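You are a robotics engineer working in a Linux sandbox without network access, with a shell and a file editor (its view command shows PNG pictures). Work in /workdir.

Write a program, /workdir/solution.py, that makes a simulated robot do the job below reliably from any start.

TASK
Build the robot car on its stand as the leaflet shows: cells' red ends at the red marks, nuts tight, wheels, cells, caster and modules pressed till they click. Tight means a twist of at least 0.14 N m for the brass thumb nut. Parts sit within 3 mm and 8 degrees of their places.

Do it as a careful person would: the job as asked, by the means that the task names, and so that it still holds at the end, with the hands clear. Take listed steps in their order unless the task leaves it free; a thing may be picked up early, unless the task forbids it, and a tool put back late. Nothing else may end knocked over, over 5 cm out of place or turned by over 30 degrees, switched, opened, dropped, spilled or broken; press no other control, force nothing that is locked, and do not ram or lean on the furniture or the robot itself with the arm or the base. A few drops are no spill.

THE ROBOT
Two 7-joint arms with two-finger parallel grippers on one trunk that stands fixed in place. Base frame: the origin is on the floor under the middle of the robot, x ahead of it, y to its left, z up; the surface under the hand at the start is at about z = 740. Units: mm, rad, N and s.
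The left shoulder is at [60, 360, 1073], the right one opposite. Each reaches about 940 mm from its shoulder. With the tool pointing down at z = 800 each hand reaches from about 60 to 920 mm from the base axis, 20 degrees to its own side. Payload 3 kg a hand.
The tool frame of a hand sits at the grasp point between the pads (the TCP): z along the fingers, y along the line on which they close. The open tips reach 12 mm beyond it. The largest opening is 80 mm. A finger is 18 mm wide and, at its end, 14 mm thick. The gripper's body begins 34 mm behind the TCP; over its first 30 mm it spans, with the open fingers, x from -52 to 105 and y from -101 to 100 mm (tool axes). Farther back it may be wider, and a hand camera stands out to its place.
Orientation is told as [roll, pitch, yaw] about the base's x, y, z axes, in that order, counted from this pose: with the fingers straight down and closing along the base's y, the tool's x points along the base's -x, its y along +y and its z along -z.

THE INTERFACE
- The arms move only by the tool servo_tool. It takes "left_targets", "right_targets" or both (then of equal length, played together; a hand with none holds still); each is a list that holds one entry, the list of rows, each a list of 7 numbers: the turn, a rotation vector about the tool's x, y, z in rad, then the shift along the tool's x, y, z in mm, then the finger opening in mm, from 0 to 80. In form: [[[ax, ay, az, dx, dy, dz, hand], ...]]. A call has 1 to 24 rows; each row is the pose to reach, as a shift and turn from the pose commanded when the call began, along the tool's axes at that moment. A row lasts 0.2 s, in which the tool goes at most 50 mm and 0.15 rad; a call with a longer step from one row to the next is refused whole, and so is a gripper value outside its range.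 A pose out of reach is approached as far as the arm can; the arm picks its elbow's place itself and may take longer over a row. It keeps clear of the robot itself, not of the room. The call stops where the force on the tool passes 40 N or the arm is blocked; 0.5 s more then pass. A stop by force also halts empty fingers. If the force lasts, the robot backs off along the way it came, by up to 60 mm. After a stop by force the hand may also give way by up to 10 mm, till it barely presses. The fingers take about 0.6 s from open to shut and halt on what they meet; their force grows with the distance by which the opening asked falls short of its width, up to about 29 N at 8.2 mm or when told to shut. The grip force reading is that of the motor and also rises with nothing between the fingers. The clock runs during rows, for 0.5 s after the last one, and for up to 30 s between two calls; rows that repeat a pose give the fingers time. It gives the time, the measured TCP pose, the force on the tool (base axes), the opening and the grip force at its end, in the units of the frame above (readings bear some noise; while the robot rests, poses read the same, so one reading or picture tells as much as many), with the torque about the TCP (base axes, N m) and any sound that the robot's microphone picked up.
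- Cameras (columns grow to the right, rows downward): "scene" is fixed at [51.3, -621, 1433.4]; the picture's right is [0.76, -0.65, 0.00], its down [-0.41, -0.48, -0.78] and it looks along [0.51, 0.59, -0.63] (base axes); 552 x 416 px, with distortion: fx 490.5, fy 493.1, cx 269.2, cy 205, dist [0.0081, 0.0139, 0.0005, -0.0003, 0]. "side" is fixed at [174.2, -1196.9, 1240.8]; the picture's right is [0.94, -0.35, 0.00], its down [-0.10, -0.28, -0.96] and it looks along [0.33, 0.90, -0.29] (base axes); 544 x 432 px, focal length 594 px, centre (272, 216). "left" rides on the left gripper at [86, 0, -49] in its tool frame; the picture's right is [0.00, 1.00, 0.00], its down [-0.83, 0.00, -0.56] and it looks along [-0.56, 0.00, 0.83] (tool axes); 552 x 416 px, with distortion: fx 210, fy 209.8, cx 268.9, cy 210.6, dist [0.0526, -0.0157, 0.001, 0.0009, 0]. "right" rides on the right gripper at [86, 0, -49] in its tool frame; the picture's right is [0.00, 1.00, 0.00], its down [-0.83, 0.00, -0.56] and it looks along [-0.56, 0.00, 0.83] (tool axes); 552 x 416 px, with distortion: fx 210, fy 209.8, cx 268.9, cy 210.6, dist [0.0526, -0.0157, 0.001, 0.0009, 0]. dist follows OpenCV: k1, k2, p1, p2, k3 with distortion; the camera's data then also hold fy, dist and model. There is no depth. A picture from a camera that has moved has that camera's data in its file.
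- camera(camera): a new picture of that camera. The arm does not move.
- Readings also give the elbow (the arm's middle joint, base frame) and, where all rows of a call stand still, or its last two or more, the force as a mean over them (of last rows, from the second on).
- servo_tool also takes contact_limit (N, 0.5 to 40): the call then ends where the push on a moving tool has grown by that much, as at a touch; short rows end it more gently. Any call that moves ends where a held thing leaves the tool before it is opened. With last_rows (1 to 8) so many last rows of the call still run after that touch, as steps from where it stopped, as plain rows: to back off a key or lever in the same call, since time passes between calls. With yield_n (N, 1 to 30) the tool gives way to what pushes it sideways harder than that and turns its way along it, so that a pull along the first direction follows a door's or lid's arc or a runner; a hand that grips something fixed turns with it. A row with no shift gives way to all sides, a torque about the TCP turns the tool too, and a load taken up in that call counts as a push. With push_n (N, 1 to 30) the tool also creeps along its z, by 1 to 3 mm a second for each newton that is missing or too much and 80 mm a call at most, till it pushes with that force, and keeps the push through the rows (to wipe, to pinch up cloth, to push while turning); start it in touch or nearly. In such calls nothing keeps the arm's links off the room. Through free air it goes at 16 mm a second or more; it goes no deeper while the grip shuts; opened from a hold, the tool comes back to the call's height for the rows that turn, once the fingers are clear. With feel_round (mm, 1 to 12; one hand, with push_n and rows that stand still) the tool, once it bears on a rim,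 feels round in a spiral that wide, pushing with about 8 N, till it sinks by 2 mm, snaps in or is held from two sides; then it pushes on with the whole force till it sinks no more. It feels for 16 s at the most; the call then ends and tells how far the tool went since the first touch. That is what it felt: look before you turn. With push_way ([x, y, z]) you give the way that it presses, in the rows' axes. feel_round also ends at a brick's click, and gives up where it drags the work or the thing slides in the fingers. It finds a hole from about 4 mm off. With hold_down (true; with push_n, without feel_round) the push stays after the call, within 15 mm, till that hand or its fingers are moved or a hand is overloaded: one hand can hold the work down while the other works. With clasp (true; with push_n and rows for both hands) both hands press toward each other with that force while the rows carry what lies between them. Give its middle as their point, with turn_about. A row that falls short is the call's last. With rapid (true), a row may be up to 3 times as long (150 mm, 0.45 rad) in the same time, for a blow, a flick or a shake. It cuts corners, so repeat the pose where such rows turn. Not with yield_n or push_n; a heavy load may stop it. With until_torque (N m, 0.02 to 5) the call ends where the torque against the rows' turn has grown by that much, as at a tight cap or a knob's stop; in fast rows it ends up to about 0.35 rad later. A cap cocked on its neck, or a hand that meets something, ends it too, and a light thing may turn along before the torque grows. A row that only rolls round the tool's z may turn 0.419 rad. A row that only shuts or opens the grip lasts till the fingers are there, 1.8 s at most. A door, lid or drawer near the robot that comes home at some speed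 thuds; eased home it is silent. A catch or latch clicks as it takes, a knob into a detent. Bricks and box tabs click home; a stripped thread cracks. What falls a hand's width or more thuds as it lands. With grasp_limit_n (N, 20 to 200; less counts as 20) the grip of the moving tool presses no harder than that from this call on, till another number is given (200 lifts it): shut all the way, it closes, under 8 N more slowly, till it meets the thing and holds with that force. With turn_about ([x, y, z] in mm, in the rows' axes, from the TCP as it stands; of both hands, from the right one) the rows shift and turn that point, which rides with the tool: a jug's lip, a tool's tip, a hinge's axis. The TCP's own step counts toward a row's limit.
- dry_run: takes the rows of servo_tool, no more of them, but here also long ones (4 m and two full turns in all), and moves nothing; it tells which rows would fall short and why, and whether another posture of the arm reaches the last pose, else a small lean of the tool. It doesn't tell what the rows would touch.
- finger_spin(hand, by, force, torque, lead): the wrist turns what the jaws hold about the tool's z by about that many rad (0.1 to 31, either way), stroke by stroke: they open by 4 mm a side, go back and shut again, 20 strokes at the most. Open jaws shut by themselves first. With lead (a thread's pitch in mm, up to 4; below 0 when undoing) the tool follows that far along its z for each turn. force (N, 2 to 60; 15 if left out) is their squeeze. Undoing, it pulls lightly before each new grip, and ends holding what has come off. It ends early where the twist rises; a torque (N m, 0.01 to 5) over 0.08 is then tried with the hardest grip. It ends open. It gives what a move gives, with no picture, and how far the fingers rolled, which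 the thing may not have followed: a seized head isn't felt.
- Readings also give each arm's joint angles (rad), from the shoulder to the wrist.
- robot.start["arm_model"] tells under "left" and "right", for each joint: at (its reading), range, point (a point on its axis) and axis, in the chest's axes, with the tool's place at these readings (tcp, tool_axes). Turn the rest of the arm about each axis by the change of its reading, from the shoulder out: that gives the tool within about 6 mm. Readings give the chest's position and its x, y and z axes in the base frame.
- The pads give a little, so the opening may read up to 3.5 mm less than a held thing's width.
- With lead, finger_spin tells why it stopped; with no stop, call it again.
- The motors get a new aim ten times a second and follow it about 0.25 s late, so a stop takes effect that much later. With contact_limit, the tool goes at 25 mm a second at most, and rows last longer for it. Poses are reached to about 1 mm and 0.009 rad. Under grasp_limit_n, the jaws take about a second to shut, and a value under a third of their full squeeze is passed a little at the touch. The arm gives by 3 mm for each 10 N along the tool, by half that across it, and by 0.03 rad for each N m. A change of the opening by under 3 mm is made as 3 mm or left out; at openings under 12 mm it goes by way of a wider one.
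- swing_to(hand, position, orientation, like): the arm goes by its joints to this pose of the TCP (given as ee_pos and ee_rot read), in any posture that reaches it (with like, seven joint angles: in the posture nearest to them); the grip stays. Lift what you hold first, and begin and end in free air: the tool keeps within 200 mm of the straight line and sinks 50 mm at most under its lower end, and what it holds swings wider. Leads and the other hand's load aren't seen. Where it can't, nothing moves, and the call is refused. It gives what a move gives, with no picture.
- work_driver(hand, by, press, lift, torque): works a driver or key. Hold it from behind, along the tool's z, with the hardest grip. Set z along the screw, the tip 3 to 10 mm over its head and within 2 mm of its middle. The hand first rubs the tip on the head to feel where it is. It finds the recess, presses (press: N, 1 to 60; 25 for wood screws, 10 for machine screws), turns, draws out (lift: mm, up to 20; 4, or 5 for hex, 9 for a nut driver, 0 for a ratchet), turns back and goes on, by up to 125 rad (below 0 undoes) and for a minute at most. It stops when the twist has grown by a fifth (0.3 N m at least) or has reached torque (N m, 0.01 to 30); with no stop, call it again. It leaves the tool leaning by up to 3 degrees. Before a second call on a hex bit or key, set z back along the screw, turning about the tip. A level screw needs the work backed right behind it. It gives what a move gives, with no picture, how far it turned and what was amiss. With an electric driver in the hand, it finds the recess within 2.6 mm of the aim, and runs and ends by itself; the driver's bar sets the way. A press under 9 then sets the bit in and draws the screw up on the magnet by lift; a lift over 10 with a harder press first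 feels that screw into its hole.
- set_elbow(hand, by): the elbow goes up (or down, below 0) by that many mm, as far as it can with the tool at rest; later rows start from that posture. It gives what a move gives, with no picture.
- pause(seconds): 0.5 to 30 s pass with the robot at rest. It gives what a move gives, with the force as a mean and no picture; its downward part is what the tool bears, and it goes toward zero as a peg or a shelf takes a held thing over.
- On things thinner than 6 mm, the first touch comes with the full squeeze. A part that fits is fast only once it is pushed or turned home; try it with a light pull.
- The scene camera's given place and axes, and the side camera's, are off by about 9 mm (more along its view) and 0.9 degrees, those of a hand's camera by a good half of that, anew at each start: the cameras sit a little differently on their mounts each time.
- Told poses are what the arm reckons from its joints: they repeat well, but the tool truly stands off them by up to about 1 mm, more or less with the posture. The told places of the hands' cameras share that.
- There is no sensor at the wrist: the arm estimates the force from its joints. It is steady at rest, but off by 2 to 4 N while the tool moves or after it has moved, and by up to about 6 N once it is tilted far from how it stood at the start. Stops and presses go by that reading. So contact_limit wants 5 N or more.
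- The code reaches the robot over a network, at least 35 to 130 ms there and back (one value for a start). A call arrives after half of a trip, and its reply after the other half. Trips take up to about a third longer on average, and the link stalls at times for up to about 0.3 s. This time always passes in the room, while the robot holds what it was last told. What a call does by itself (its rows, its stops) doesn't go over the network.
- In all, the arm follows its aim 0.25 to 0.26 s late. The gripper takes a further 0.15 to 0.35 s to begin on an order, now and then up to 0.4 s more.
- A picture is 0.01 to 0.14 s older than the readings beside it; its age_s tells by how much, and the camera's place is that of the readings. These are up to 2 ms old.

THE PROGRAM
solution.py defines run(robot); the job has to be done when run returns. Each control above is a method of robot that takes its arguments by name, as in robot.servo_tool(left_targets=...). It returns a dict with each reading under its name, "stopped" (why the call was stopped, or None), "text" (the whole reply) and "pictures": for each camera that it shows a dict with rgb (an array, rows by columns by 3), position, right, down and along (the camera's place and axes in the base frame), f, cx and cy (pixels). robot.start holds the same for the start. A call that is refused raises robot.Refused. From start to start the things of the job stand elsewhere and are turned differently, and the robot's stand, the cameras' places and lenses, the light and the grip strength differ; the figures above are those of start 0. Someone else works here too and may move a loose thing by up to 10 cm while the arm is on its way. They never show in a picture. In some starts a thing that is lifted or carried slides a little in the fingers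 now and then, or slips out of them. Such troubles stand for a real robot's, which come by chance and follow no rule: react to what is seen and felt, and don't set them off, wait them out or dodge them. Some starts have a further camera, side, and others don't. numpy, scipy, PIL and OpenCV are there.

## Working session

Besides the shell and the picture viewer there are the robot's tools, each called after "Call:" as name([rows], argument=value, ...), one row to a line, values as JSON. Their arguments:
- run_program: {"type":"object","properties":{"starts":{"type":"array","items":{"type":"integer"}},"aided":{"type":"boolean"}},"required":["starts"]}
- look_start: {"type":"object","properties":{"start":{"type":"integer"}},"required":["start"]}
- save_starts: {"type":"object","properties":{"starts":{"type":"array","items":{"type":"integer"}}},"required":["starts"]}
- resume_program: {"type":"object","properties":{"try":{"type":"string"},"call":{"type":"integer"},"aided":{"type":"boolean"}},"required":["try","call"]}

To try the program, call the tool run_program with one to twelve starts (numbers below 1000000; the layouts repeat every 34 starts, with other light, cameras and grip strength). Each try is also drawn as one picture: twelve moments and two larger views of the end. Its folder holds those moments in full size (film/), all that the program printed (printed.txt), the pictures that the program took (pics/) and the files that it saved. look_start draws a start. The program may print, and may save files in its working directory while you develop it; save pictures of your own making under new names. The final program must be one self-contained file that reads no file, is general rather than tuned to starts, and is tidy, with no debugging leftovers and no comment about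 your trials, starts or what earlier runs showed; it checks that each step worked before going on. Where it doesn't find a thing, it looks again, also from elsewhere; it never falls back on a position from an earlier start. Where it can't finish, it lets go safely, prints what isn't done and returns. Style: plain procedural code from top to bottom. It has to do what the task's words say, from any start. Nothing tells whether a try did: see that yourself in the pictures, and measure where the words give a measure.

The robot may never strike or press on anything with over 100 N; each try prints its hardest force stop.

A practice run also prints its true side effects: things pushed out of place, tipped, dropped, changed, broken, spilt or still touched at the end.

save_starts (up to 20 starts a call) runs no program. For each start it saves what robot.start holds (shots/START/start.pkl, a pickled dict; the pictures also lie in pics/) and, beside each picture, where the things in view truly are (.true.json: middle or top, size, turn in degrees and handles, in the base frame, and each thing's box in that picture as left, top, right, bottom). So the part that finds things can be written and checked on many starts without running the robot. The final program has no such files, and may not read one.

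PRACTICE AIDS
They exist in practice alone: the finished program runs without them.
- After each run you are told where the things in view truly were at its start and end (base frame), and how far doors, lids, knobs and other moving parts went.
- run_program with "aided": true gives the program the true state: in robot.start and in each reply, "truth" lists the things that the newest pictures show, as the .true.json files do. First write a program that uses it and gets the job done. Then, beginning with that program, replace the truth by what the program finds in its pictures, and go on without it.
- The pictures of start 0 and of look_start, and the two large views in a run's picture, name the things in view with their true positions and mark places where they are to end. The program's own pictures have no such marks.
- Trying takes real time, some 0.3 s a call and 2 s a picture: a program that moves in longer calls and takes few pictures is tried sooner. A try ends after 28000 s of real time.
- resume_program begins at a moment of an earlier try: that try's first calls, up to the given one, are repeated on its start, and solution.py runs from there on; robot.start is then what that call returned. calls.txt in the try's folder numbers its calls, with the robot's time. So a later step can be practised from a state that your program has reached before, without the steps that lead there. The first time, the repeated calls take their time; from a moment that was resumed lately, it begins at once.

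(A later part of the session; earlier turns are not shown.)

```bash
cd /workdir; cat src/e_arm.py src/g_move.py
```

```text
# ---------------------------------------------------------------- the arms and the room they need

HAND = [hull([(sx * x, sy * y, z) for x, y, z in ((15, 92, -35), (20, 97, -42), (14, 102, -42), (21, 99, -97), (32, 25, -100), (12, 104, -120))
              for sx in (1, -1) for sy in (1, -1)], WHITE),
        box((-52, -20), (-17, 17), (-80, -45), BLACK), box((-25, 25), (0, 88), (-158, -105), WHITE),
        placed(DESIGN_MOUNT, box((-13, 13), (-7, 19.5), (-24.5, -2.5), BLACK)), box((20, 84), (-5, 5), (-95, -64), BLACK)]
HAND_SKIN = np.r_[HAND[0]["corners"], skin(HAND[:1], 18), skin(HAND[1:], 40)]
TIP_CORNERS = np.array([(s * x, y, z) for x, z in ((5.9, 12.3), (8.9, 9.3), (10.2, -23)) for s in (1, -1) for y in (-1, 1)])
DOWN = np.diag([-1.0, 1.0, -1.0])
LINK_RADII = np.array([78, 65, 62, 65, 55, 55, 56, 48, 50, 50])
LONGEST = 806
READY = np.array([0.3, -0.1, 0, 2.2, 0, 1.0, -0.4])


def arm_from(start, side):
    model = start["arm_model"][side]
    chest = frame(start["chest position"], np.array(start["chest axes"]).T)
    axes = np.array(model["axis"]) @ chest[:3, :3].T
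    arm = {"side": side, "sign": 1 if side == "left" else -1, "at": np.array(model["at"]), "range": np.array(model["range"]).T,
           "axes": axes / np.linalg.norm(axes, axis=1, keepdims=True), "points": carry(chest, model["point"]),
           "tool at": chest @ frame(model["tcp"], np.array(model["tool_axes"]).T), "mount": DESIGN_MOUNT, "order": 80.0, "load": None}
    parked = frame((330, 330 * arm["sign"], 1080), DOWN)
    arm["parked"] = solve_joints(arm, parked[None], arm["at"][None])[0][0]
    arm["parked balls"] = np.r_[link_balls(arm, arm["parked"][None])[0], carry(parked, [(0, -50, -50), (0, 50, -50), (50, 0, -60)])]
    return arm


def other_arm(world, arm):
    return world["arms"]["left" if arm["side"] == "right" else "right"]


def is_parked(arm):
    return np.abs(arm["joints"] - arm["parked"]).max() < 0.1


def chain(arm, joints):
    """The tool's poses and the joints' axes and points, for rows of joint angles."""
    poses = np.tile(np.eye(4), (len(joints), 1, 1))
    turn, axes, points = poses[:, :3, :3], [], []
    for axis, point, change in zip(arm["axes"], arm["points"], (joints - arm["at"]).T[..., None, None]):
        axes.append(turn @ axis)
        points.append(turn @ point + poses[:, :3, 3])
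        across = cross_matrix(axis)
        turn[:] = turn @ (np.eye(3) + np.sin(change) * across + (1 - np.cos(change)) * (across @ across))
        poses[:, :3, 3] = points[-1] - turn @ point
    return poses @ arm["tool at"], np.stack(axes, 1), np.stack(points, 1)


def solve_joints(arm, tools, joints):
    """Joint angles for tool poses, from these first guesses, and which of them were reached."""
    low, high = arm["range"][0] + 0.12, arm["range"][1] - 0.12
    low[3] = 0.62
    joints, going = np.clip(joints, low, high), np.arange(len(joints))
    for _ in range(30):
        poses, axes, points = chain(arm, joints[going])
        turns = Rotation.from_matrix(tools[going, :3, :3] @ poses[:, :3, :3].transpose(0, 2, 1)).as_rotvec()
        errors = np.c_[(tools[going, :3, 3] - poses[:, :3, 3]) / 300, turns]
        slopes = np.concatenate([np.cross(axes, poses[:, None, :3, 3] - points) / 300, axes], 2)
        off = np.abs(errors).max(1) > 0.002
        going, errors, slopes = going[off], errors[off, :, None], slopes[off]
        if not len(going):
            break
        for _ in range(2):
            steps = (slopes @ np.linalg.solve(slopes.transpose(0, 2, 1) @ slopes + 0.001 * np.eye(6), errors))[..., 0]
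            slopes[(joints[going] <= low) & (steps < 0) | (joints[going] >= high) & (steps > 0)] = 0
        joints[going] = np.clip(joints[going] + steps / np.maximum(1, np.abs(steps).max(1, keepdims=True) / 0.5), low, high)
    return joints, ~np.isin(np.arange(len(joints)), going)


def link_balls(arm, joints):
    """The middles of balls that wrap the arm from its elbow to its wrist."""
    tools, axes, points = chain(arm, joints)
    wrist, back, aside = points[:, 5], axes[:, 4] * arm["sign"], axes[:, 5]
    forearm = [wrist + along * back + out * aside for along, out in ((350, 0), (270, 0), (180, 45), (90, 75), (0, 55), (0, 0))]
    return np.stack([points[:, 3]] + forearm + [tools[:, :3, 3] - along * tools[:, :3, 2] for along in (245, 190, 130)], 1)


def room_gaps(world, points):
    """How far points are from the leaflet and from the walls, the sill and the next bench, which lie fixed round the stand."""
    if "leaflet" not in world:
        return np.full(points.shape[:-1], 100.0)
    x, y, z = np.moveaxis(points - world["car"]["pose"][:3, 3], -1, 0)
    leaflet = depth_in(placed(world["leaflet"], MODELS["leaflet"][0]), points)
    return np.min([leaflet, 598 - y, 345 - x, np.maximum(300 - x, 20 - z), np.maximum(y + 620, 60 - x)], 0)


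def cloud_of(things):
    return np.concatenate([np.full((1, 3), -999.0)] + [carry(thing["pose"], SKINS[thing["kind"]]) for thing in things])


def arm_gaps(world, arm, joints, cloud):
    """How far the arm's links stay from the room, the things and the other arm, which is parked."""
    balls, others = link_balls(arm, joints), other_arm(world, arm)["parked balls"]
    gaps = [room_gaps(world, balls), balls[..., 2] - TABLE - 5, np.linalg.norm(balls[:, :, None] - others, axis=3).min(2) - 85]
    low = balls[..., 2] < cloud[:, 2].max() + 100
    gaps.append(np.full(low.shape, 200.0))
    gaps[-1][low] = cKDTree(cloud[::5]).query(balls[low], distance_upper_bound=120)[0]
    return (np.min(gaps, 0) - LINK_RADII).min(1)


def tip_corners(opening):
    return TIP_CORNERS * (1, opening / 2 + 14, 1)


def table_gaps(tools, opening):
    """How far the hand stays above the table; its body needs more room than its fingertips."""
    heights = [(tools[:, 2, :3] @ points.T).min(1) for points in (tip_corners(opening), HAND_SKIN)]
    return np.minimum(heights[0], heights[1] - 2) + tools[:, 2, 3] - TABLE


def hand_gap(world, tool, opening, cloud, load=None):
    """How far the hand, and what it carries (kind, pose in the hand), stays from the room and from a cloud of points."""
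    outline = carry(tool, np.r_[HAND_SKIN, tip_corners(opening)])
    gap = min(room_gaps(world, outline).min() - 3, 20)
    fingers = finger_models(round(opening, 1))
    groups = [(fingers[:4], 0), (fingers[4:], 0), (HAND[:3], 2), (HAND[3:], 2)]
    if load:
        corners = carry(load[1], SKINS[load[0]])
        groups.append(([box(*zip(corners.min(0), corners.max(0)), WHITE)], 0))
        outline = np.r_[outline, carry(tool, corners[::10])]
        gap = min(gap, carry(tool, corners)[:, 2].min() - TABLE, room_gaps(world, carry(tool, corners[::20])).min())
    points = carry(inverse(tool), within(cloud, outline, 25))
    for bodies, margin in groups:
        near = within(points, corners_of(bodies), max(gap, 0) + margin)
        gap = min([gap] + [depth_in(body, near).min() - margin for body in bodies if len(near)])
    return gap


def wrists_of(arm, tools):
    """Where the wrist stands for each tool pose, seen from the shoulder."""
    return tools[:, :3, 3] - 210 * tools[:, :3, 2] - arm["points"][0]


def wrist_reach(arm, tools):
    return np.linalg.norm(wrists_of(arm, tools), axis=1)


def postures(world, arm, tools, cloud, rise):
    """For each tool pose: what the best posture costs (inf if none will do), and its joint angles when the tool has risen."""
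    wrists = wrists_of(arm, tools)
    seeds = np.array([(-0.35 * elbow, 0.4, elbow, 1.8, 0, 1.0, roll) for elbow in (0, 0.9, -0.9) for roll in (-2.6, -0.8, 1.0)])
    joints = seeds + np.multiply.outer(-arm["sign"] * np.arctan2(wrists[:, 1], wrists[:, 0]), np.eye(7)[0])[:, None]
    goals = np.repeat(tools, len(seeds), 0)
    joints, reached = solve_joints(arm, goals, joints.reshape(-1, 7))
    lifted, cost = joints.copy(), np.full(len(joints), np.inf)
    if reached.any():
        lifted[reached], good = solve_joints(arm, shift(z=rise) @ goals[reached], joints[reached])
        gaps = np.minimum(*(arm_gaps(world, arm, rows[reached], cloud) for rows in (joints, lifted)))
        spare = np.minimum(joints - arm["range"][0], arm["range"][1] - joints)[reached]
        strain = 3 * ramp(spare, 0.5, 0.12).sum(1) + 4 * ramp(joints[reached, 3], 1.05, 0.62) + np.abs(joints[reached]) @ (0, 0, 1, 0, 0.4, 0, 0)
        cost[reached] = np.where(good & (gaps > 5), strain + 5 * ramp(gaps, 35, 5), np.inf)
    best = cost.reshape(len(tools), -1).argmin(1) + len(seeds) * np.arange(len(tools))
    return cost[best], lifted[best]


def load_of(arm):
    return arm["load"] and (arm["load"]["kind"], arm["load"]["in hand"])


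def posture_gaps(world, arm, joints, cloud):
    """How far the arm, the hand and its load stay from everything, for rows of joint angles."""
    tools = chain(arm, joints)[0]
    return np.min([arm_gaps(world, arm, joints, cloud) + 5, table_gaps(tools, arm["opening"]),
                   [hand_gap(world, tool, arm["opening"], cloud[::3], load_of(arm)) for tool in tools]], 0)


def swing_clear(world, arm, start, end, cloud):
    """Whether the arm can go by its joints from one posture to another."""
    gaps = posture_gaps(world, arm, np.linspace(start, end, 4 + int(np.abs(end - start).max() / 0.07)), cloud)
    along = np.linspace(0, 1, len(gaps))
    return (gaps >= np.minimum(18, np.minimum(gaps[0] - 2 + 40 * along, gaps[-1] - 2 + 40 * (1 - along)))).all()


def ways_between(world, arm, start, end, cloud):
    """Postures to go by on the way to another: none, then raised ones, then any that are clear."""
    yield []
    rises = []
    for height, inward in ((880, 0), (940, 0.1), (1000, 0.3), (1080, 0.5)):
        tools = chain(arm, np.array([start, end]))[0]
        tools[:, :2, 3] += inward * ((400, 200 * arm["sign"]) - tools[:, :2, 3])
        tools[:, 2, 3] = np.maximum(tools[:, 2, 3], height)
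        raised, reached = solve_joints(arm, tools, np.array([start, end]))
        if reached.all():
            rises.append(raised)
            yield from ([raised[0]], [raised[1]], list(raised))
    yield from ([first, READY, last] for first, last in rises)
    random = np.random.default_rng(0)
    for count in (1, 2) * 120:
        shares = np.sort(random.uniform(0, 1, (count, 1)), 0)
        way = np.clip(random.normal(start + shares * (end - start), 0.3), arm["range"][0] + 0.2, arm["range"][1] - 0.2)
        if posture_gaps(world, arm, way, cloud).min() > 19:
            yield list(way)


def route(world, arm, end, cloud):
    """Postures by which the arm can swing to a posture, or None."""
    for way in ways_between(world, arm, arm["joints"], end, cloud):
        if all(swing_clear(world, arm, a, b, cloud) for a, b in zip([arm["joints"]] + way, way + [end])):
            return way + [end]
    return None


# ---------------------------------------------------------------- moving and looking

class Setback(Exception):
    """Something did not go as planned, and the step has to be taken up anew."""


class Surprise(Setback):
    """A setback that is not the plan's fault: a part has moved, or lies otherwise than thought."""


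class Failure(Exception):
    """The job can't be carried on."""


def note(world, reply):
    """Takes in the robot's readings, the clicks that it heard, and the loss of a part from the fingers."""
    world["clicks"] += sum(line.count("snap") + line.count("click") for line in reply["text"].splitlines() if line.startswith("heard"))
    for side, arm in world["arms"].items():
        turn = Rotation.from_euler("xyz", reply[side + "_ee_rot"]).as_matrix() @ DOWN
        arm.update(tool=frame(reply[side + "_ee_pos"], turn), joints=np.array(reply[side + "_joint angles"]),
                   opening=reply[side + "_finger_gap"], force=np.array(reply[side + "_force"]))
    for arm in world["arms"].values():
        thing = arm["load"]
        if thing and arm["opening"] < thing["plan"]["width"] - 5:
            arm["load"] = None
            thing.update(pose=arm["tool"] @ thing["in hand"], state="lost", sure=False)
            raise Surprise("it slipped out of the fingers")
    return reply


def order(world, control, **arguments):
    try:
        return note(world, getattr(world["robot"], control)(**arguments))
    except world["robot"].Refused as refusal:
        raise Setback(f"the robot refused: {refusal}") from None


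def play(world, arm, rows, **options):
    rows = [[float(value) for value in row] for row in rows]
    return order(world, "servo_tool", **{arm["side"] + "_targets": [rows]}, **options)


def glide(world, arm, goal, pace=35, **options):
    """Moves the tool along a straight line, by so many mm a row."""
    while True:
        move = inverse(arm["tool"]) @ goal
        whole = np.r_[turn_of(move), move[:3, 3]]
        count = int(max(length(whole[3:]) / pace, length(whole[:3]) / 0.12)) + 1
        rows = [[*(whole * min(k, count) / count), arm["order"]] for k in range(1, min(count + 2, 25))]
        reply = play(world, arm, rows, **options)
        if reply["stopped"] and not options:
            raise Setback("the hand was stopped on its way")
        if count < 24 or reply["stopped"]:
            return


def settle(world, arm, goal):
    """Glides to a pose, and once or twice more while the tool stands off it."""
    for _ in range(3):
        glide(world, arm, goal, pace=20)
        move = inverse(arm["tool"]) @ goal
        if length(move[:3, 3]) < 0.45 and length(turn_of(move)) < 0.008:
            break


def has_room(world, arm, tool, opening, cloud):
    """Whether the hand can stand in a pose without touching anything."""
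    return min(hand_gap(world, tool, opening, cloud), table_gaps(tool[None], opening)[0]) > 0 and wrist_reach(arm, tool[None])[0] < LONGEST + 1


def lift(world, arm, height, pace=20):
    glide(world, arm, shift(z=height) @ arm["tool"], pace)


def set_fingers(world, arm, opening):
    opening = min(opening, 80.0)
    if opening != arm["order"] or opening > arm["opening"] + 2:
        arm["order"] = opening
        play(world, arm, [[0, 0, 0, 0, 0, 0, opening]] * 3)


def stages(arm, start, end):
    """Splits a swing till the tool keeps near the straight line in each part."""
    places = chain(arm, np.linspace(start, end, 9))[0][:, :3, 3]
    astray = np.linalg.norm(places - np.linspace(places[0], places[-1], 9), axis=1).max()
    if astray < 130 and places[:, 2].min() > min(places[0, 2], places[-1, 2]) - 30:
        return [end]
    return stages(arm, start, (start + end) / 2) + stages(arm, (start + end) / 2, end)


def swing_by(world, arm, joints):
    """One swing by the joints. Tells whether the robot took it on."""
    tool = chain(arm, joints[None])[0][0]
    orientation = Rotation.from_matrix(tool[:3, :3] @ DOWN).as_euler("xyz")
    try:
        reply = world["robot"].swing_to(hand=arm["side"], position=tool[:3, 3].tolist(), orientation=orientation.tolist(), like=joints.tolist())
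    except world["robot"].Refused:
        return False
    if note(world, reply)["stopped"]:
        raise Setback("the arm was stopped on its way")
    return True


def swing(world, arm, joints):
    """Takes the arm to a posture, clear of everything; the other arm makes room first."""
    other = other_arm(world, arm)
    if joints is not arm["parked"] and not is_parked(other):
        swing(world, other, other["parked"])
    for _ in range(6):
        way = route(world, arm, joints, cloud_without(world, None))
        if way is None:
            break
        postures_on_way = [stage for start, end in zip([arm["joints"]] + way, way) for stage in stages(arm, start, end)]
        refused = next((stage for stage in postures_on_way if not swing_by(world, arm, stage)), None)
        if refused is None:
            return order(world, "pause", seconds=0.5)
        for tool in chain(arm, np.linspace(arm["joints"], refused, 9)[1:4])[0]:
            glide(world, arm, tool, contact_limit=20)
    raise Setback("no clear way for the arm")


def picture_from(world, arm):
    return world["robot"].camera(camera=arm["side"])["pictures"][arm["side"]]


def look(world, arm):
    """A view from the hand's camera. What the hand holds counts as part of the hand."""
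    view = dict(view_of(picture_from(world, arm), arm["tool"], arm["mount"], arm["opening"]), tool=arm["tool"])
    if arm["load"]:
        view["hand"].append((MODELS[arm["load"]["kind"]], inverse(arm["mount"]) @ arm["load"]["in hand"]))
    return view


def two_views(world, arm, point):
    """A view of a point and, if there is room to step aside, a second one, so that its distance can be told."""
    views = [look(world, arm)]
    cloud = cloud_without(world, None)
    tools = np.array([shift(80 * np.cos(angle), 80 * np.sin(angle), 10) @ arm["tool"] for angle in np.arange(12) * np.pi / 6])
    joints, reached = solve_joints(arm, tools, np.tile(arm["joints"], (len(tools), 1)))
    rays = np.array([carry(inverse(tool @ arm["mount"]), point) for tool in [arm["tool"], *tools]])
    ranges = np.linalg.norm(rays, axis=1)
    angles = np.arccos(rays[1:] @ rays[0] / ranges[1:] / ranges[0])
    shown = (rays[1:, 1] < 0.05 * rays[1:, 2]) & (rays[1:, 1] > -0.75 * rays[1:, 2])
    for k in np.argsort(-angles / ranges[1:] * np.where(shown, 1, 0.1)):
        if reached[k] and arm_gaps(world, arm, joints[k:k + 1], cloud)[0] > 10 and np.abs(joints[k] - arm["joints"]).max() < 0.55:
            if all(hand_gap(world, frame(share * (tools[k] - arm["tool"])[:3, 3]) @ arm["tool"], arm["opening"], cloud[::2], load_of(arm)) > 10
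                   for share in (0.5, 1)):
                home = arm["tool"]
                glide(world, arm, tools[k])
                views.append(look(world, arm))
                glide(world, arm, home)
                break
    return views


def look_at(world, point, distance, cost_of):
    """Two views of a point from about this distance, by whichever hand gets there most easily; none if neither can.

    cost_of tells how bad it is to look in a given direction.
    """
    tools = []
    for yaw, pitch in itertools.product(range(0, 360, 30), (10, 25, -30)):
        tool = spin(Z, yaw) @ spin(Y, pitch) @ frame(turn=DOWN)
        tools.append(frame(point - carry(tool @ DESIGN_MOUNT, (0, -0.2 * distance, distance))) @ tool)
    cloud, options = cloud_without(world, None), []
    for arm in world["arms"].values():
        turns = np.array([length(turn_of(inverse(arm["tool"]) @ tool)) + cost_of((tool @ DESIGN_MOUNT)[:3, 2]) for tool in tools])
        options.append((*best_pose(world, arm, tools, 80, cloud, turns + 2 * is_parked(arm), rise=0), arm))
    cost, _, joints, arm = min(options, key=lambda option: option[0])
    if cost == np.inf or route(world, arm, joints, cloud) is None:
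        return []
    set_fingers(world, arm, 80)
    swing(world, arm, joints)
    return two_views(world, arm, point)
```

```bash
cd /workdir; cat src/f_plan.py
```

```text
# ---------------------------------------------------------------- choosing grips

# The grips in which a part is fitted: the line the pads close on, the part's width there, the height of the point between them,
# the places to choose from (along the part's x, and how low the fingertips go), and groups of leans of the tool.
UPRIGHT = [(0, 7, -7, 14, -14, 21, -21)]
GRIPS = {
    "caster": (X, 17.9, 11, [(0, 5.8)], [(0, 12, -12, 22, -22), (40, 36, 44), (-57, -53, -61)]),
    "cell": (Y, 17.8, 0, [(0, -3), (-11, -3), (11, -3), (-20, -3), (20, -3)], UPRIGHT),
    "motor": (Y, 19, 0, [(6, 4.5), (14, 4.5), (22, 4.5)], UPRIGHT),
    "wheel": (X, 57.7, 11, [(0, 1.8)], [(33, 30, 27), (90, 80, 70), (-90, -80, -70)]),
    "deck": (Y, 58, 0, [(-30, -3), (-30, 1.5), (-52, -3), (-78, -3), (-97, 0)], UPRIGHT),
    "nut": (X, 21.3, 10, [(0, 7.5)], UPRIGHT),
    "servo": (Y, 31, 25, [(0, 13.5)], UPRIGHT),
    "controller": (Y, 52.6, 10, [(-6, 7.2)], UPRIGHT),
    "radio": (X, 18, 20, [(0, 10)], UPRIGHT),
    "buzzer": (X, 13.6, 14, [(0, 8.5)], UPRIGHT),
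    "lamp": (Y, 11.9, 15, [(0, 8.5)], UPRIGHT),
    "driver": (Y, 21.7, 20, [(2.2, 12)], UPRIGHT),
    "sonar": (Y, 44.9, 20, [(2, 14)], UPRIGHT),
}
# Where it can be held to fetch it or turn it over: point, closing line, width.
HOLDS = {
    "caster": [((0, 0, 13), X, 17.9), ((0, 0, 1.5), X, 27.8), ((0, 0, -10), X, 18.7), ((0, 0, -1), Z, 35.3)],
    "cell": [((0, 0, 0), Y, 17.8), ((-22, 0, 0), Y, 17.8), ((22, 0, 0), Y, 17.8), ((0, 0, 0), X, 64.6)],
    "motor": [((8, 0, 0), Y, 19), ((8, 0, 0), Z, 22), ((0, 0, 0), X, 63.8), ((-14, 0, 0), Y, 17.8)],
    "wheel": [((0, 0, 10), X, 57.7), ((0, 22, 9.6), Z, 19.6)],
    "deck": [((-30, 0, 4), Y, 58), ((-70, 0, 4), Y, 58), ((49, 0, 4), Y, 58)],
    "nut": [((0, 0, 10), X, 21.3), ((0, 0, 7), Z, 14)],
    "servo": [((0, 0, 17), Y, 31), ((0, 0, 14), X, 12), ((0, 0, 17), Z, 33.9)],
    "controller": [((-6, 0, 10), Y, 52.6), ((0, 0, 6), X, 66.6)],
    "radio": [((0, 0, 18), X, 18), ((0, 0, 17), Y, 6.3), ((0, 0, 16.4), Z, 32.8)],
    "buzzer": [((0, 0, 14), X, 13.6), ((0, 0, 14), Y, 13.6), ((0, 0, 9.5), Z, 19)],
    "lamp": [((-2.7, 0, 14.5), X, 17.3), ((0, 0, 14.5), Y, 11.9), ((0, 0, 10.5), Z, 20.9)],
    "driver": [((2.2, 0, 20), Y, 21.7), ((0, 0, 10), Y, 51.6), ((0, 0, 10), X, 48), ((2.2, 0, 23), X, 19.8)],
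    "sonar": [((2, 0, 20), Y, 44.9), ((2, 0, 14.5), Z, 28.9), ((-1.5, 0, 20), X, 13.6)],
}
HOMES = {"caster": spin(X, 66), "wheel": spin(X, 90)}
HOLD_LEANS = (0, 10, -10, 20, -20, 27, -30, 30, 32, -40, -46, -49, -51)
RISE = 60


def hand_pose(point, closing, up, lean):
    """A tool pose with its pads on a point. It comes from above and leans about the closing line, camera down for a lean over 0."""
    down = closing * (up @ closing) - up
    down = down / length(down)
    return frame(point, np.c_[np.cross(closing, down), closing, down]) @ spin(Y, -lean) @ shift(z=-3.4)


def way_off(tool):
    """The steepest way along which the open fingers come off a part."""
    up = Z - tool[2, 1] * tool[:3, 1]
    return up / length(up)


def pads_hold(kind, grip, width):
    """Whether both pads meet a part in this grip."""
    x, y, z = carry(inverse(grip), SKINS[kind]).T
    between = y[(np.abs(x) < 9) & (z > -6) & (z < 11.5)]
    return len(between) > 0 and np.ptp(between) > 0.8 * width


def opening_for(kind, width, skew=0):
    """How far the fingers stand open as they come down round a part."""
    return min(80, width + (13 if kind == "caster" else 8) + skew // 3)


def lowest_tip(tool, up, opening):
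    return (carry(tool, tip_corners(opening)) @ up).min()


def twins(kind, pose, rolls=(0,)):
    """The poses in which a part looks the same. Those of a round part offer a level grip, or one rolled by so many degrees."""
    if kind not in ROUND:
        return [pose @ spin(Z, turn) for turn in range(0, 360, SYMMETRY.get(kind, 360))]
    axis, closing, up = ROUND[kind], GRIPS[kind][0], pose[2, :3]
    if abs(up @ axis) > 0.9:
        return [pose @ spin(axis, turn) for turn in range(0, 360, 15)]
    level = np.degrees(np.arctan2(-up @ closing, up @ np.cross(axis, closing)))
    poses = [pose @ spin(axis, level + half + roll) for roll in rolls for half in (0, 180)]
    return [pose for pose in poses if kind != "cell" or pose[2, 2] > 0]


def floor_at(world, kind, place):
    """The height of what a part at this place would rest on."""
    if kind == "deck" and "board" not in world:
        return TABLE + 18
    on_board = "board" in world and depth_in(placed(world["board"]["pose"], MODELS["board"][0]), np.r_[place[:2], TABLE + 3]) < 0
    return TABLE + (0 if not on_board else 18 if kind == "deck" else 6)


def ranked_poses(world, arm, tools, openings, cloud, extra=0.0, back=None, rise=RISE):
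    """Goes through the tool poses that can be reached with room to spare, the cheap ones first: (cost, index, the posture above)."""
    tools = np.array(tools).reshape(-1, 4, 4)
    openings, extra = (np.broadcast_to(values, len(tools)) for values in (openings, extra))
    for pose in world["shunned"]:
        extra = extra + 6 * ((np.linalg.norm(tools[:, :3, 3] - pose[:3, 3], axis=1) < 12) & ((tools * pose)[:, :3, :3].sum((1, 2)) > 2.99))
    least = extra + 4 * ramp(wrist_reach(arm, tools), 740, LONGEST)
    queue = [k for k in np.flatnonzero(wrist_reach(arm, tools) < LONGEST) if table_gaps(tools[k:k + 1], openings[k]) >= 1]
    queue.sort(key=lambda k: least[k])
    ready = []
    while queue or ready:
        batch = {}
        while queue and len(batch) < 10 and not (ready and ready[0][0] < least[queue[0]] + 1):
            k = queue.pop(0)
            gap = np.inf
            for way in [0 * Z, 25 * Z] + [15 * way_off(tools[k])] * int(abs(tools[k, 2, 1]) > 0.15) if back is None else [0 * Z, back, back + 25 * Z]:
                gap = min(gap, hand_gap(world, frame(way) @ tools[k], openings[k], cloud)) if gap >= 1 else gap
            if gap >= 1:
                batch[k] = extra[k] + 6 * ramp(gap, 4, 1) + ramp(gap, 15, 4)
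        if batch:
            found = zip(batch, *postures(world, arm, tools[list(batch)], cloud, rise))
            ready = sorted(ready + [(batch[k] + cost, k, joints) for k, cost, joints in found if cost < np.inf], key=lambda option: option[0])
        elif ready:
            yield ready.pop(0)


def best_pose(*arguments, **options):
    return next(ranked_poses(*arguments, **options), (np.inf, None, None))


def seat_of(step):
    return step["host"]["pose"] @ step["seat"]


def cloud_without(world, thing):
    return cloud_of([other for other in world["things"] if other is not thing and other["state"] not in ("held", "lost")])


def car_cloud(world):
    return cloud_of([thing for thing in world["things"] if thing["state"] == "fitted"])


def on_car(world, thing):
    """Whether a part lies on the car or against it."""
    return bool(cKDTree(car_cloud(world)).query(cloud_of([thing])[1::3], distance_upper_bound=5)[0].min() < 4)


def fitting_grips(step):
    """The tool poses, in the part's axes, by which it can be put into its seat; each with its cost."""
    closing, width, height, places, leans = GRIPS[step["kind"]]
    up = (-step["way"] @ seat_of(step)[:3, :3]).round()
    signs = (1,) if step["kind"] in ROUND and step["kind"] != "cell" else (1, -1)
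    for (k, (x, level)), group, sign in itertools.product(enumerate(places), leans, signs):
        for lean in group:
            grip = hand_pose((x, 0, height), sign * closing, up, lean)
            yield frame(up * (level - lowest_tip(grip, up, width))) @ grip, 0.25 * abs(lean - group[0]) + k


def seat_options(world, step, arm, grip, cloud):
    """The best way for a hand to stand at the seat: (cost, the seat's twin in its host's axes, posture)."""
    kind = step["kind"]
    seats = twins(kind, seat_of(step), step.get("rolls", (0,)))
    tools = [frame(-step["way"] * step["short"]) @ twin @ grip for twin in seats]
    back = -step["way"] * (step["depth"] + 10) if step["way"][2] == 0 else None
    cost, k, joints = best_pose(world, arm, tools, GRIPS[kind][1] + 4, cloud, 6 * np.abs([tool[2, 1] for tool in tools]), back)
    return cost, None if k is None else inverse(step["host"]["pose"]) @ seats[k], joints


def plan_fitting(world, thing, step):
    """The best way to take a part from where it lies straight to its seat, or None."""
    kind, best = thing["kind"], {"cost": np.inf}
    cloud, without, width = cloud_without(world, None), cloud_without(world, thing), GRIPS[thing["kind"]][1]
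    poses = twins(kind, thing["pose"]) if kind in ROUND else [thing["pose"]]
    options = [(pose, grip, cost + 30 * abs((pose @ grip)[2, 1])) for grip, cost in fitting_grips(step) for pose in poses]
    for arm in world["arms"].values():
        tried = set()
        for take, k, above in ranked_poses(world, arm, [pose @ grip for pose, grip, _ in options], opening_for(kind, width), cloud,
                                           np.array([cost for _, _, cost in options])):
            pose, grip, _ = options[k]
            if take >= best["cost"] - 1:
                break
            if id(grip) not in tried:
                tried.add(id(grip))
                put, seat, over = seat_options(world, step, arm, grip, without)
                if take + put < best["cost"]:
                    best = {"cost": take + put, "arm": arm, "pose": pose, "grip": grip, "width": width, "askew": False,
                            "opening": opening_for(kind, width), "above": above, "seat": seat, "over": over}
    return best if "arm" in best else None


def free_spots(world, thing):
    """Clear places on the robot's side of the car, with the cost of each. A part that has been moved about goes to a new one."""
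    car, moves = world["car"]["pose"][:2, 3], thing["spots"]
    grid = np.array([(x, y) for x in np.arange(max(400, car[0] - 340), car[0] - 100, 15) for y in np.arange(-420, 421, 15)])
    room = cKDTree(cloud_without(world, thing)[::4, :2]).query(grid)[0] - radius_of(thing["kind"])
    costs = 12 * ramp(room, 110, 25) + 8 * ramp(np.linalg.norm(grid - car + (40, 0), axis=1), 220, 160)
    costs += np.abs(grid - (470, np.clip(thing["pose"][1, 3], -80, 80))).sum(1) / 50 + 6 * ramp(np.abs(grid[:, 1]), 200, 400)
    costs += sum(8 * ramp(np.linalg.norm(grid - spot, axis=1), 150, 50) for spot in moves) * (len(moves) > 1)
    spots = []
    for k in np.argsort(costs):
        if len(spots) < 6 and room[k] > 25 and all(length(grid[k] - other) > 60 for other, _ in spots):
            spots.append((grid[k], costs[k] - costs.min()))
    return spots


def standing_goal(kind, rest, grip, opening):
    """A pose on the table near to a way of resting, in which a hand with this grip clears the table; and how far it is tipped."""
    rests = [twin for twin in twins(kind, rest)[:4] if abs((twin @ grip)[2, 1]) < 0.35 and (twin @ grip)[2, 2] < 0]
    for tilt, twin in itertools.product((0, 3, -3, 6, -6, 9, -9, 12, -12), rests):
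        goal = resting(kind, spin((twin @ grip)[:3, 1], tilt) @ twin, (0, 0), 0, TABLE)
        if table_gaps((shift(z=0.5) @ goal @ grip)[None], opening)[0] >= 1.2:
            return goal, abs(tilt)
    return None, None


def spot_options(world, arm, grip, opening, goal, spots, cloud):
    """The best spot and heading at which to put a part down: (cost, its pose there, posture)."""
    goals = [shift(*spot) @ spin(Z, yaw) @ goal for spot, _ in spots for yaw in range(0, 360, 30)]
    cost, k, over = best_pose(world, arm, [shift(z=0.6) @ place @ grip for place in goals], opening, cloud, np.repeat([cost for _, cost in spots], 12))
    return cost, None if k is None else goals[k], over


def holding_grips(world, thing, rest):
    """The ways to take hold of a part so that it can be put down to rest in a given way.

    With no way given it is put down as it lay, and then the hand may also come askew.
    """
    kind, heights = thing["kind"], cloud_of([thing])[1:, 2]
    levels = [floor_at(world, kind, middle_at(thing)) + 1.5, heights.min() + 1.5, heights.min() + 0.35 * np.ptp(heights)]
    levels += [heights.max() - 6] * on_car(world, thing)
    upright = kind in ROUND and abs(thing["pose"][2, :3] @ ROUND[kind]) > 0.9
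    skews = [(0, 0)] if rest is not None else list(itertools.product((0,) if upright else (0, 12, -12, 24, -24, 36, -36), (0, 8, -8, 15, -15)))
    for pose in twins(kind, thing["pose"]) if kind in ROUND else [thing["pose"]]:
        for (k, (point, closing, width)), sign, (yaw, roll) in itertools.product(enumerate(HOLDS[kind]), (1,) if upright else (1, -1), skews):
            line, opening = sign * pose[:3, :3] @ closing, opening_for(kind, width, abs(yaw) + abs(roll))
            if abs(line[2]) > 0.75 or abs(roll) * width > 400 or abs(yaw) * width > 1300:
                continue
            line = (spin(Z, yaw) @ spin(np.cross(line, Z), roll))[:3, :3] @ line
            for lean in HOLD_LEANS:
                tool = hand_pose(carry(pose, point), line, Z, lean)
                for higher, lift in enumerate(np.unique(np.maximum(0, levels - lowest_tip(tool, Z, opening)).round())):
                    grip = inverse(pose) @ shift(z=lift) @ tool
                    if higher and not pads_hold(kind, grip, width):
                        break
                    goal, tilt = (resting(kind, pose, (0, 0), 0, TABLE), 0) if rest is None else standing_goal(kind, rest, grip, opening)
                    if goal is not None:
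                        yield {"cost": 0.04 * abs(lean) + 0.5 * tilt + 0.2 * abs(yaw) + 0.4 * abs(roll) + 0.7 * k + 3 * higher + 6 * abs(line[2]),
                               "pose": pose, "grip": grip, "width": width, "opening": opening, "askew": bool(yaw or roll), "goal": goal}


def plan_setting(world, thing, rest):
    """The best way to put a part down on a free spot so that it rests in a given way, or None."""
    options, best = list(holding_grips(world, thing, rest)), {"cost": np.inf}
    cloud, without, spots = cloud_without(world, None), cloud_without(world, thing), free_spots(world, thing)
    tools = [option["pose"] @ option["grip"] for option in options]
    openings, costs = (np.array([option[key] for option in options]) for key in ("opening", "cost"))
    for arm in world["arms"].values():
        for take, k, above in itertools.islice(ranked_poses(world, arm, tools, openings, cloud, costs), 6):
            if take >= best["cost"] - 2:
                break
            put, goal, over = spot_options(world, arm, options[k]["grip"], openings[k], options[k]["goal"], spots, without)
            if take + put < best["cost"]:
                best = dict(options[k], cost=take + put, arm=arm, above=above, goal=goal, over=over)
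    return best if "arm" in best else None


def better_rests(thing):
    """The ways of resting that leave a part no farther from the one it is fitted from, the nearest first."""
    kind, home = thing["kind"], thing.get("home", thing["pose"] if thing["kind"] == "motor" else HOMES.get(thing["kind"], LEVEL))
    rests = [rest for rest, _, _ in KINDS[kind][1] if tilt_between(kind, rest, home) < tilt_between(kind, thing["pose"], home) + 12]
    return sorted(rests, key=lambda rest: tilt_between(kind, rest, home) + 0.1 * tilt_between(kind, rest, thing["pose"]))


def plan_fetch(world, thing):
    """To a free spot, and turned toward its way of being fitted as far as that can be done with ease."""
    best = None
    for rest in better_rests(thing) + [None]:
        setting = plan_setting(world, thing, rest)
        if setting and (not best or setting["cost"] < best["cost"] - 8):
            best = setting
        if best and best["cost"] < 14:
            break
    return best


def plan_move(world, thing, step):
    """Straight to the seat if that can be done with ease, else to a free spot first."""
    if on_car(world, thing):
        return plan_fetch(world, thing) or plan_fitting(world, thing, step)
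    fitting = plan_fitting(world, thing, step)
    if fitting and fitting["cost"] < 16 + 8 * len(thing["spots"]):
        return fitting
    setting = plan_fetch(world, thing)
    return setting if setting and (not fitting or setting["cost"] < fitting["cost"] - 4) else fitting


def either_hand(world, tools, opening, cloud, costs, back=None):
    """The best of some tool poses, for whichever hand suits it: (arm, posture above, tool pose)."""
    options = [(*best_pose(world, arm, tools, opening, cloud, costs + 2 * is_parked(arm), back), arm) for arm in world["arms"].values()]
    cost, k, above, arm = min(options, key=lambda option: option[0])
    if cost == np.inf:
        raise Setback("no hand can get there")
    return arm, above, tools[k]


def plan_press(world, thing, step):
    """The best way to set the shut fingertips on the middle of a part that lies in its seat."""
    way, points = step["way"], carry(seat_of(step), SKINS[thing["kind"]])
    middle = carry(seat_of(step), middle_of(MODELS[thing["kind"]]))
    near = points[np.linalg.norm(np.cross(points - middle, way), axis=1) < 9.5]
    spot = middle + way * ((near - middle) @ way).min()
    tools = []
    for closing, lean in itertools.product((X, Y, -X, -Y), (0, 8, -8, 16, -16, 24, -24, 50, -50, 60, -60)):
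        tool = hand_pose(np.zeros(3), closing, Z, lean)
        tip = carry(tool, (0, 0, 12.3))
        if tool[:3, 2] @ way > 0.7:
            tools.append(frame(spot - tip - way * ((carry(tool, tip_corners(0)) - tip) @ way).max()) @ tool)
    costs = np.array([0.2 * np.degrees(np.arccos(min(1, tool[:3, 2] @ way))) + 2 * abs(tool[0, 1]) for tool in tools])
    return either_hand(world, tools, 0, cloud_without(world, thing), costs, -20 * way)


def way_out(world, thing):
    """The shortest level shift that takes a part on the table out from under the car."""
    points, car = cloud_of([thing])[1::2], car_cloud(world)
    above = cKDTree(car[car[:, 2] > TABLE + 8, :2])
    shifts = [far * spin(Z, turn)[:3, 0] for far in (0, 4, 8, 13, 20, 30) for turn in range(0, 360, 90)] * int(points[:, 2].min() < TABLE + 3)
    return next((move for move in shifts if above.query(points[:, :2] + move[:2], distance_upper_bound=4)[0].min() > 3.5), 0 * Z)


def in_the_way(world, step):
    """The loose things that lie where a part has to pass on its way into its seat."""
    seats = [frame(-step["way"] * back) @ seat_of(step) for back in (0, step["depth"] + 5)]
    swept = cKDTree(np.concatenate([carry(seat, SKINS[step["kind"]]) for seat in seats]))
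    return [thing for thing in world["things"] if thing["state"] == "loose" and swept.query(cloud_of([thing]))[0].min() < 2.5]


def shut_in_later(world, steps):
    """The loose parts that could not be reached any more once the car has grown, or that lie in the way of others."""
    future, parts, early = dict(world, things=list(world["things"])), {"chassis": world["car"]}, []
    for step in steps:
        step = dict(step, host=parts[step["host"]])
        early += in_the_way(future, step)
        thing = next_part(future, step)
        if thing and length(middle_at(thing) - middle_at(world["car"])) < 230 and step["host"] is not world["car"]:
            plan = plan_move(future, thing, step)
            if plan is None or plan["cost"] > 15 or plan["askew"] or way_out(future, thing).any():
                early.append(thing)
        parts[step["name"]] = {"kind": step["kind"], "pose": seat_of(step), "state": "fitted"}
        future["things"] = [other for other in future["things"] + [parts[step["name"]]] if other is not thing and all(other is not e for e in early)]
    return early


def next_part(world, step):
    """Of the parts that would do for a step, the nearest; for a motor, the one that lies the right way up."""
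    seat = seat_of(step)
    parts = [thing for thing in world["things"] if thing["kind"] == step["kind"] and thing["state"] == "loose"]
    return min(parts, default=None, key=lambda thing: length(middle_at(thing) - seat[:3, 3])
               + 10 * (thing["kind"] == "motor") * tilt_between("motor", thing["pose"], seat))
```

```bash
cd /workdir; sed -n 1,135p runs/026_start49/log.txt | cut -c1-170 | grep -v "^[0-9]* find" | head -90
```

```text
31 stock 1 lost: []
31 === prepare t=36 cpu=25 real=128
31 === caster t=36 cpu=26 real=132
31 PLAN fit left  lean 21>-57 w 17.9 cost 4 (596.3 267.0 755.3) (588.6 -69.7 766.5)
37 base 0.80 [0.7 0.2 0.2 | 0.0 -0.0 -0.0] (676.2 -69.2 766.7)
47 found [0.2 1.6 -1.3 | -12.3 1.4 0.0]
48 STOPPED servo_tool stopped in row 3 (left hand): the arm was blocked (forearm on something outside); the commanded pose is now the measured one
48 SETBACK the hand was stopped on its way
57 SETBACK it is not where it was
64 show 2
70 PLAN set left  lean 0>-44 w 27.8 cost 2 (663.5 281.7 754.0) (414.5 -74.2 752.7)
77 found [-0.0 -0.9 0.2 | -1.3 0.5 0.0]
79 there 0.39 1.00
79 show 3
79 SETBACK it has been moved
87 show 4
93 PLAN set left  lean 0>-44 w 27.8 cost 2 (663.5 281.8 754.1) (414.5 -74.2 752.7)
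100 found [0.1 -0.8 0.2 | -1.5 0.2 -0.0]
102 there 0.40 1.00
102 show 5
102 SETBACK it has been moved
110 show 6
116 PLAN set left  lean 0>-44 w 27.8 cost 2 (663.6 281.7 754.1) (414.5 -74.2 752.7)
123 found [-0.1 0.8 0.1 | 1.2 -0.6 0.0]
125 there 0.39 1.00
125 show 7
125 SETBACK it has been moved
133 show 8
139 PLAN set left  lean 0>-44 w 27.8 cost 2 (663.5 281.7 754.1) (414.5 -74.2 752.7)
146 found [0.0 0.6 0.4 | 1.1 -0.6 -0.0]
148 there 0.36 1.00
148 show 9
148 SETBACK it has been moved
156 show 10
162 PLAN set left  lean -0>-44 w 27.8 cost 2 (663.3 281.7 754.1) (414.5 -74.2 752.7)
169 found [-0.1 1.2 0.3 | 1.5 -0.4 0.0]
171 there 0.38 1.00
171 show 11
171 SETBACK it has been moved
179 show 12
185 PLAN set left  lean 0>-44 w 27.8 cost 2 (663.4 281.8 754.0) (414.5 -74.2 752.7)
192 found [-0.0 0.2 0.2 | 1.4 -0.4 0.0]
194 there 0.41 1.00
194 hover [0.0 0.7 0.3 | 1.3 -0.4 0.0]
194 show 13
196 down [0.1 -0.0 0.2 | -0.0 0.0 -0.1] (0.8 -1.1 -2.5)
197 shut 26.60 27.80 [0.0 -0.1 0.1 | -0.0 0.0 -0.1] (0.9 -1.1 -2.2)
199 first 0.67 [-1.4 -0.1 0.8 | -0.1 -2.9 0.2]
199 show 14
204 load 0.69 px 0.63 [-0.5 0.2 0.1 | 0.0 0.3 -0.0] tight [-0.1 -0.1 -0.4 | -0.1 -2.3 0.3]
206 set (-0.1 -0.2 -0.2) (1.2 -1.4 -1.1)
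210 laid [414.4 -74.4 752.7 | -64.3 -17.6 26.8]
210 rests [412.5 -74.4 752.6 | 28.8 -81.7 -129.0] loose True
210 show 15
210 PLAN fit left  lean 9>-57 w 17.9 cost 4 (412.5 -74.4 752.6) (589.3 -69.5 766.6)
217 base 0.80 [0.1 -0.1 0.1 | -0.0 0.0 -0.1] (676.2 -69.4 766.8)
225 found [0.3 0.3 -1.2 | 2.5 -0.1 0.0]
227 there 0.73 1.00
227 hover [0.3 0.2 -0.9 | 3.2 -0.4 -0.0]
227 show 16
229 down [0.6 -0.1 0.5 | -0.0 0.4 -0.3] (1.2 -1.4 0.4)
230 shut 16.80 17.90 [0.6 -0.1 0.4 | -0.0 0.4 -0.3] (1.1 -1.3 0.6)
232 first 0.84 [-2.0 -0.1 0.9 | -0.0 -0.7 -0.0]
232 show 17
237 load 0.74 px 0.66 [0.6 -0.2 -0.6 | 0.1 -1.8 0.1] tight [-0.0 -0.4 -0.5 | -0.1 -2.2 -0.1]
239 load 0.76 px 0.97 [0.4 -0.4 -0.5 | 0.0 -2.0 0.1] tight [-0.0 -0.6 -0.5 | 0.1 -2.2 0.1]
239 base 0.76 [0.0 0.2 -0.5 | 0.1 -0.1 -0.0] (676.3 -69.2 766.3)
239 show 18
239 show 19
242 aim [0.2 0.1 -0.8 | 0.2 -0.2 -0.5] (0.0 1.7 -2.7)
243 in (0.4 0.2 2.7) (-0.1 1.4 2.5)
244   press 5 (0.1 -0.4 0.0) (-1.0 1.8 4.9) 16.80
245   press 9 (0.2 -0.4 -0.1) (-1.2 1.7 9.0) 16.80
246   press 13 (0.2 -0.4 -0.3) (-1.2 1.2 12.6) 16.80
247 SOUND heard: snap
247   press 17 (-0.2 0.0 -1.2) (-1.7 2.3 17.4) 16.80
248   eased (-0.4 0.4 -1.2) (1.1 0.1 0.9)
251 DONE caster
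251 === left cell t=364 cpu=80 real=536
251 PLAN set left  lean -0>0 w 64.6 cost 5 (468.0 300.0 749.1) (414.7 -90.2 749.0)
259 found [0.4 1.7 -6.3 | 0.0 0.5 0.8]
259 show 20
259 SETBACK it lies otherwise than thought
260 PLAN set left  lean 0>-0 w 64.6 cost 11 (468.8 301.5 742.7) (414.7 -90.2 749.0)
266 found [-0.0 0.1 -1.0 | -0.0 -0.2 0.2]
268 there 0.58 1.00
268 hover [-0.2 -0.1 -1.6 | -0.0 -0.9 0.2]
268 show 21
270 down [-0.3 -0.1 -0.4 | -0.3 0.2 -0.1] (-0.1 -0.9 -0.1)
271 shut 64.40 64.60 [-0.2 -0.1 -0.4 | -0.3 0.2 -0.1] (0.1 -0.9 -0.2)
```

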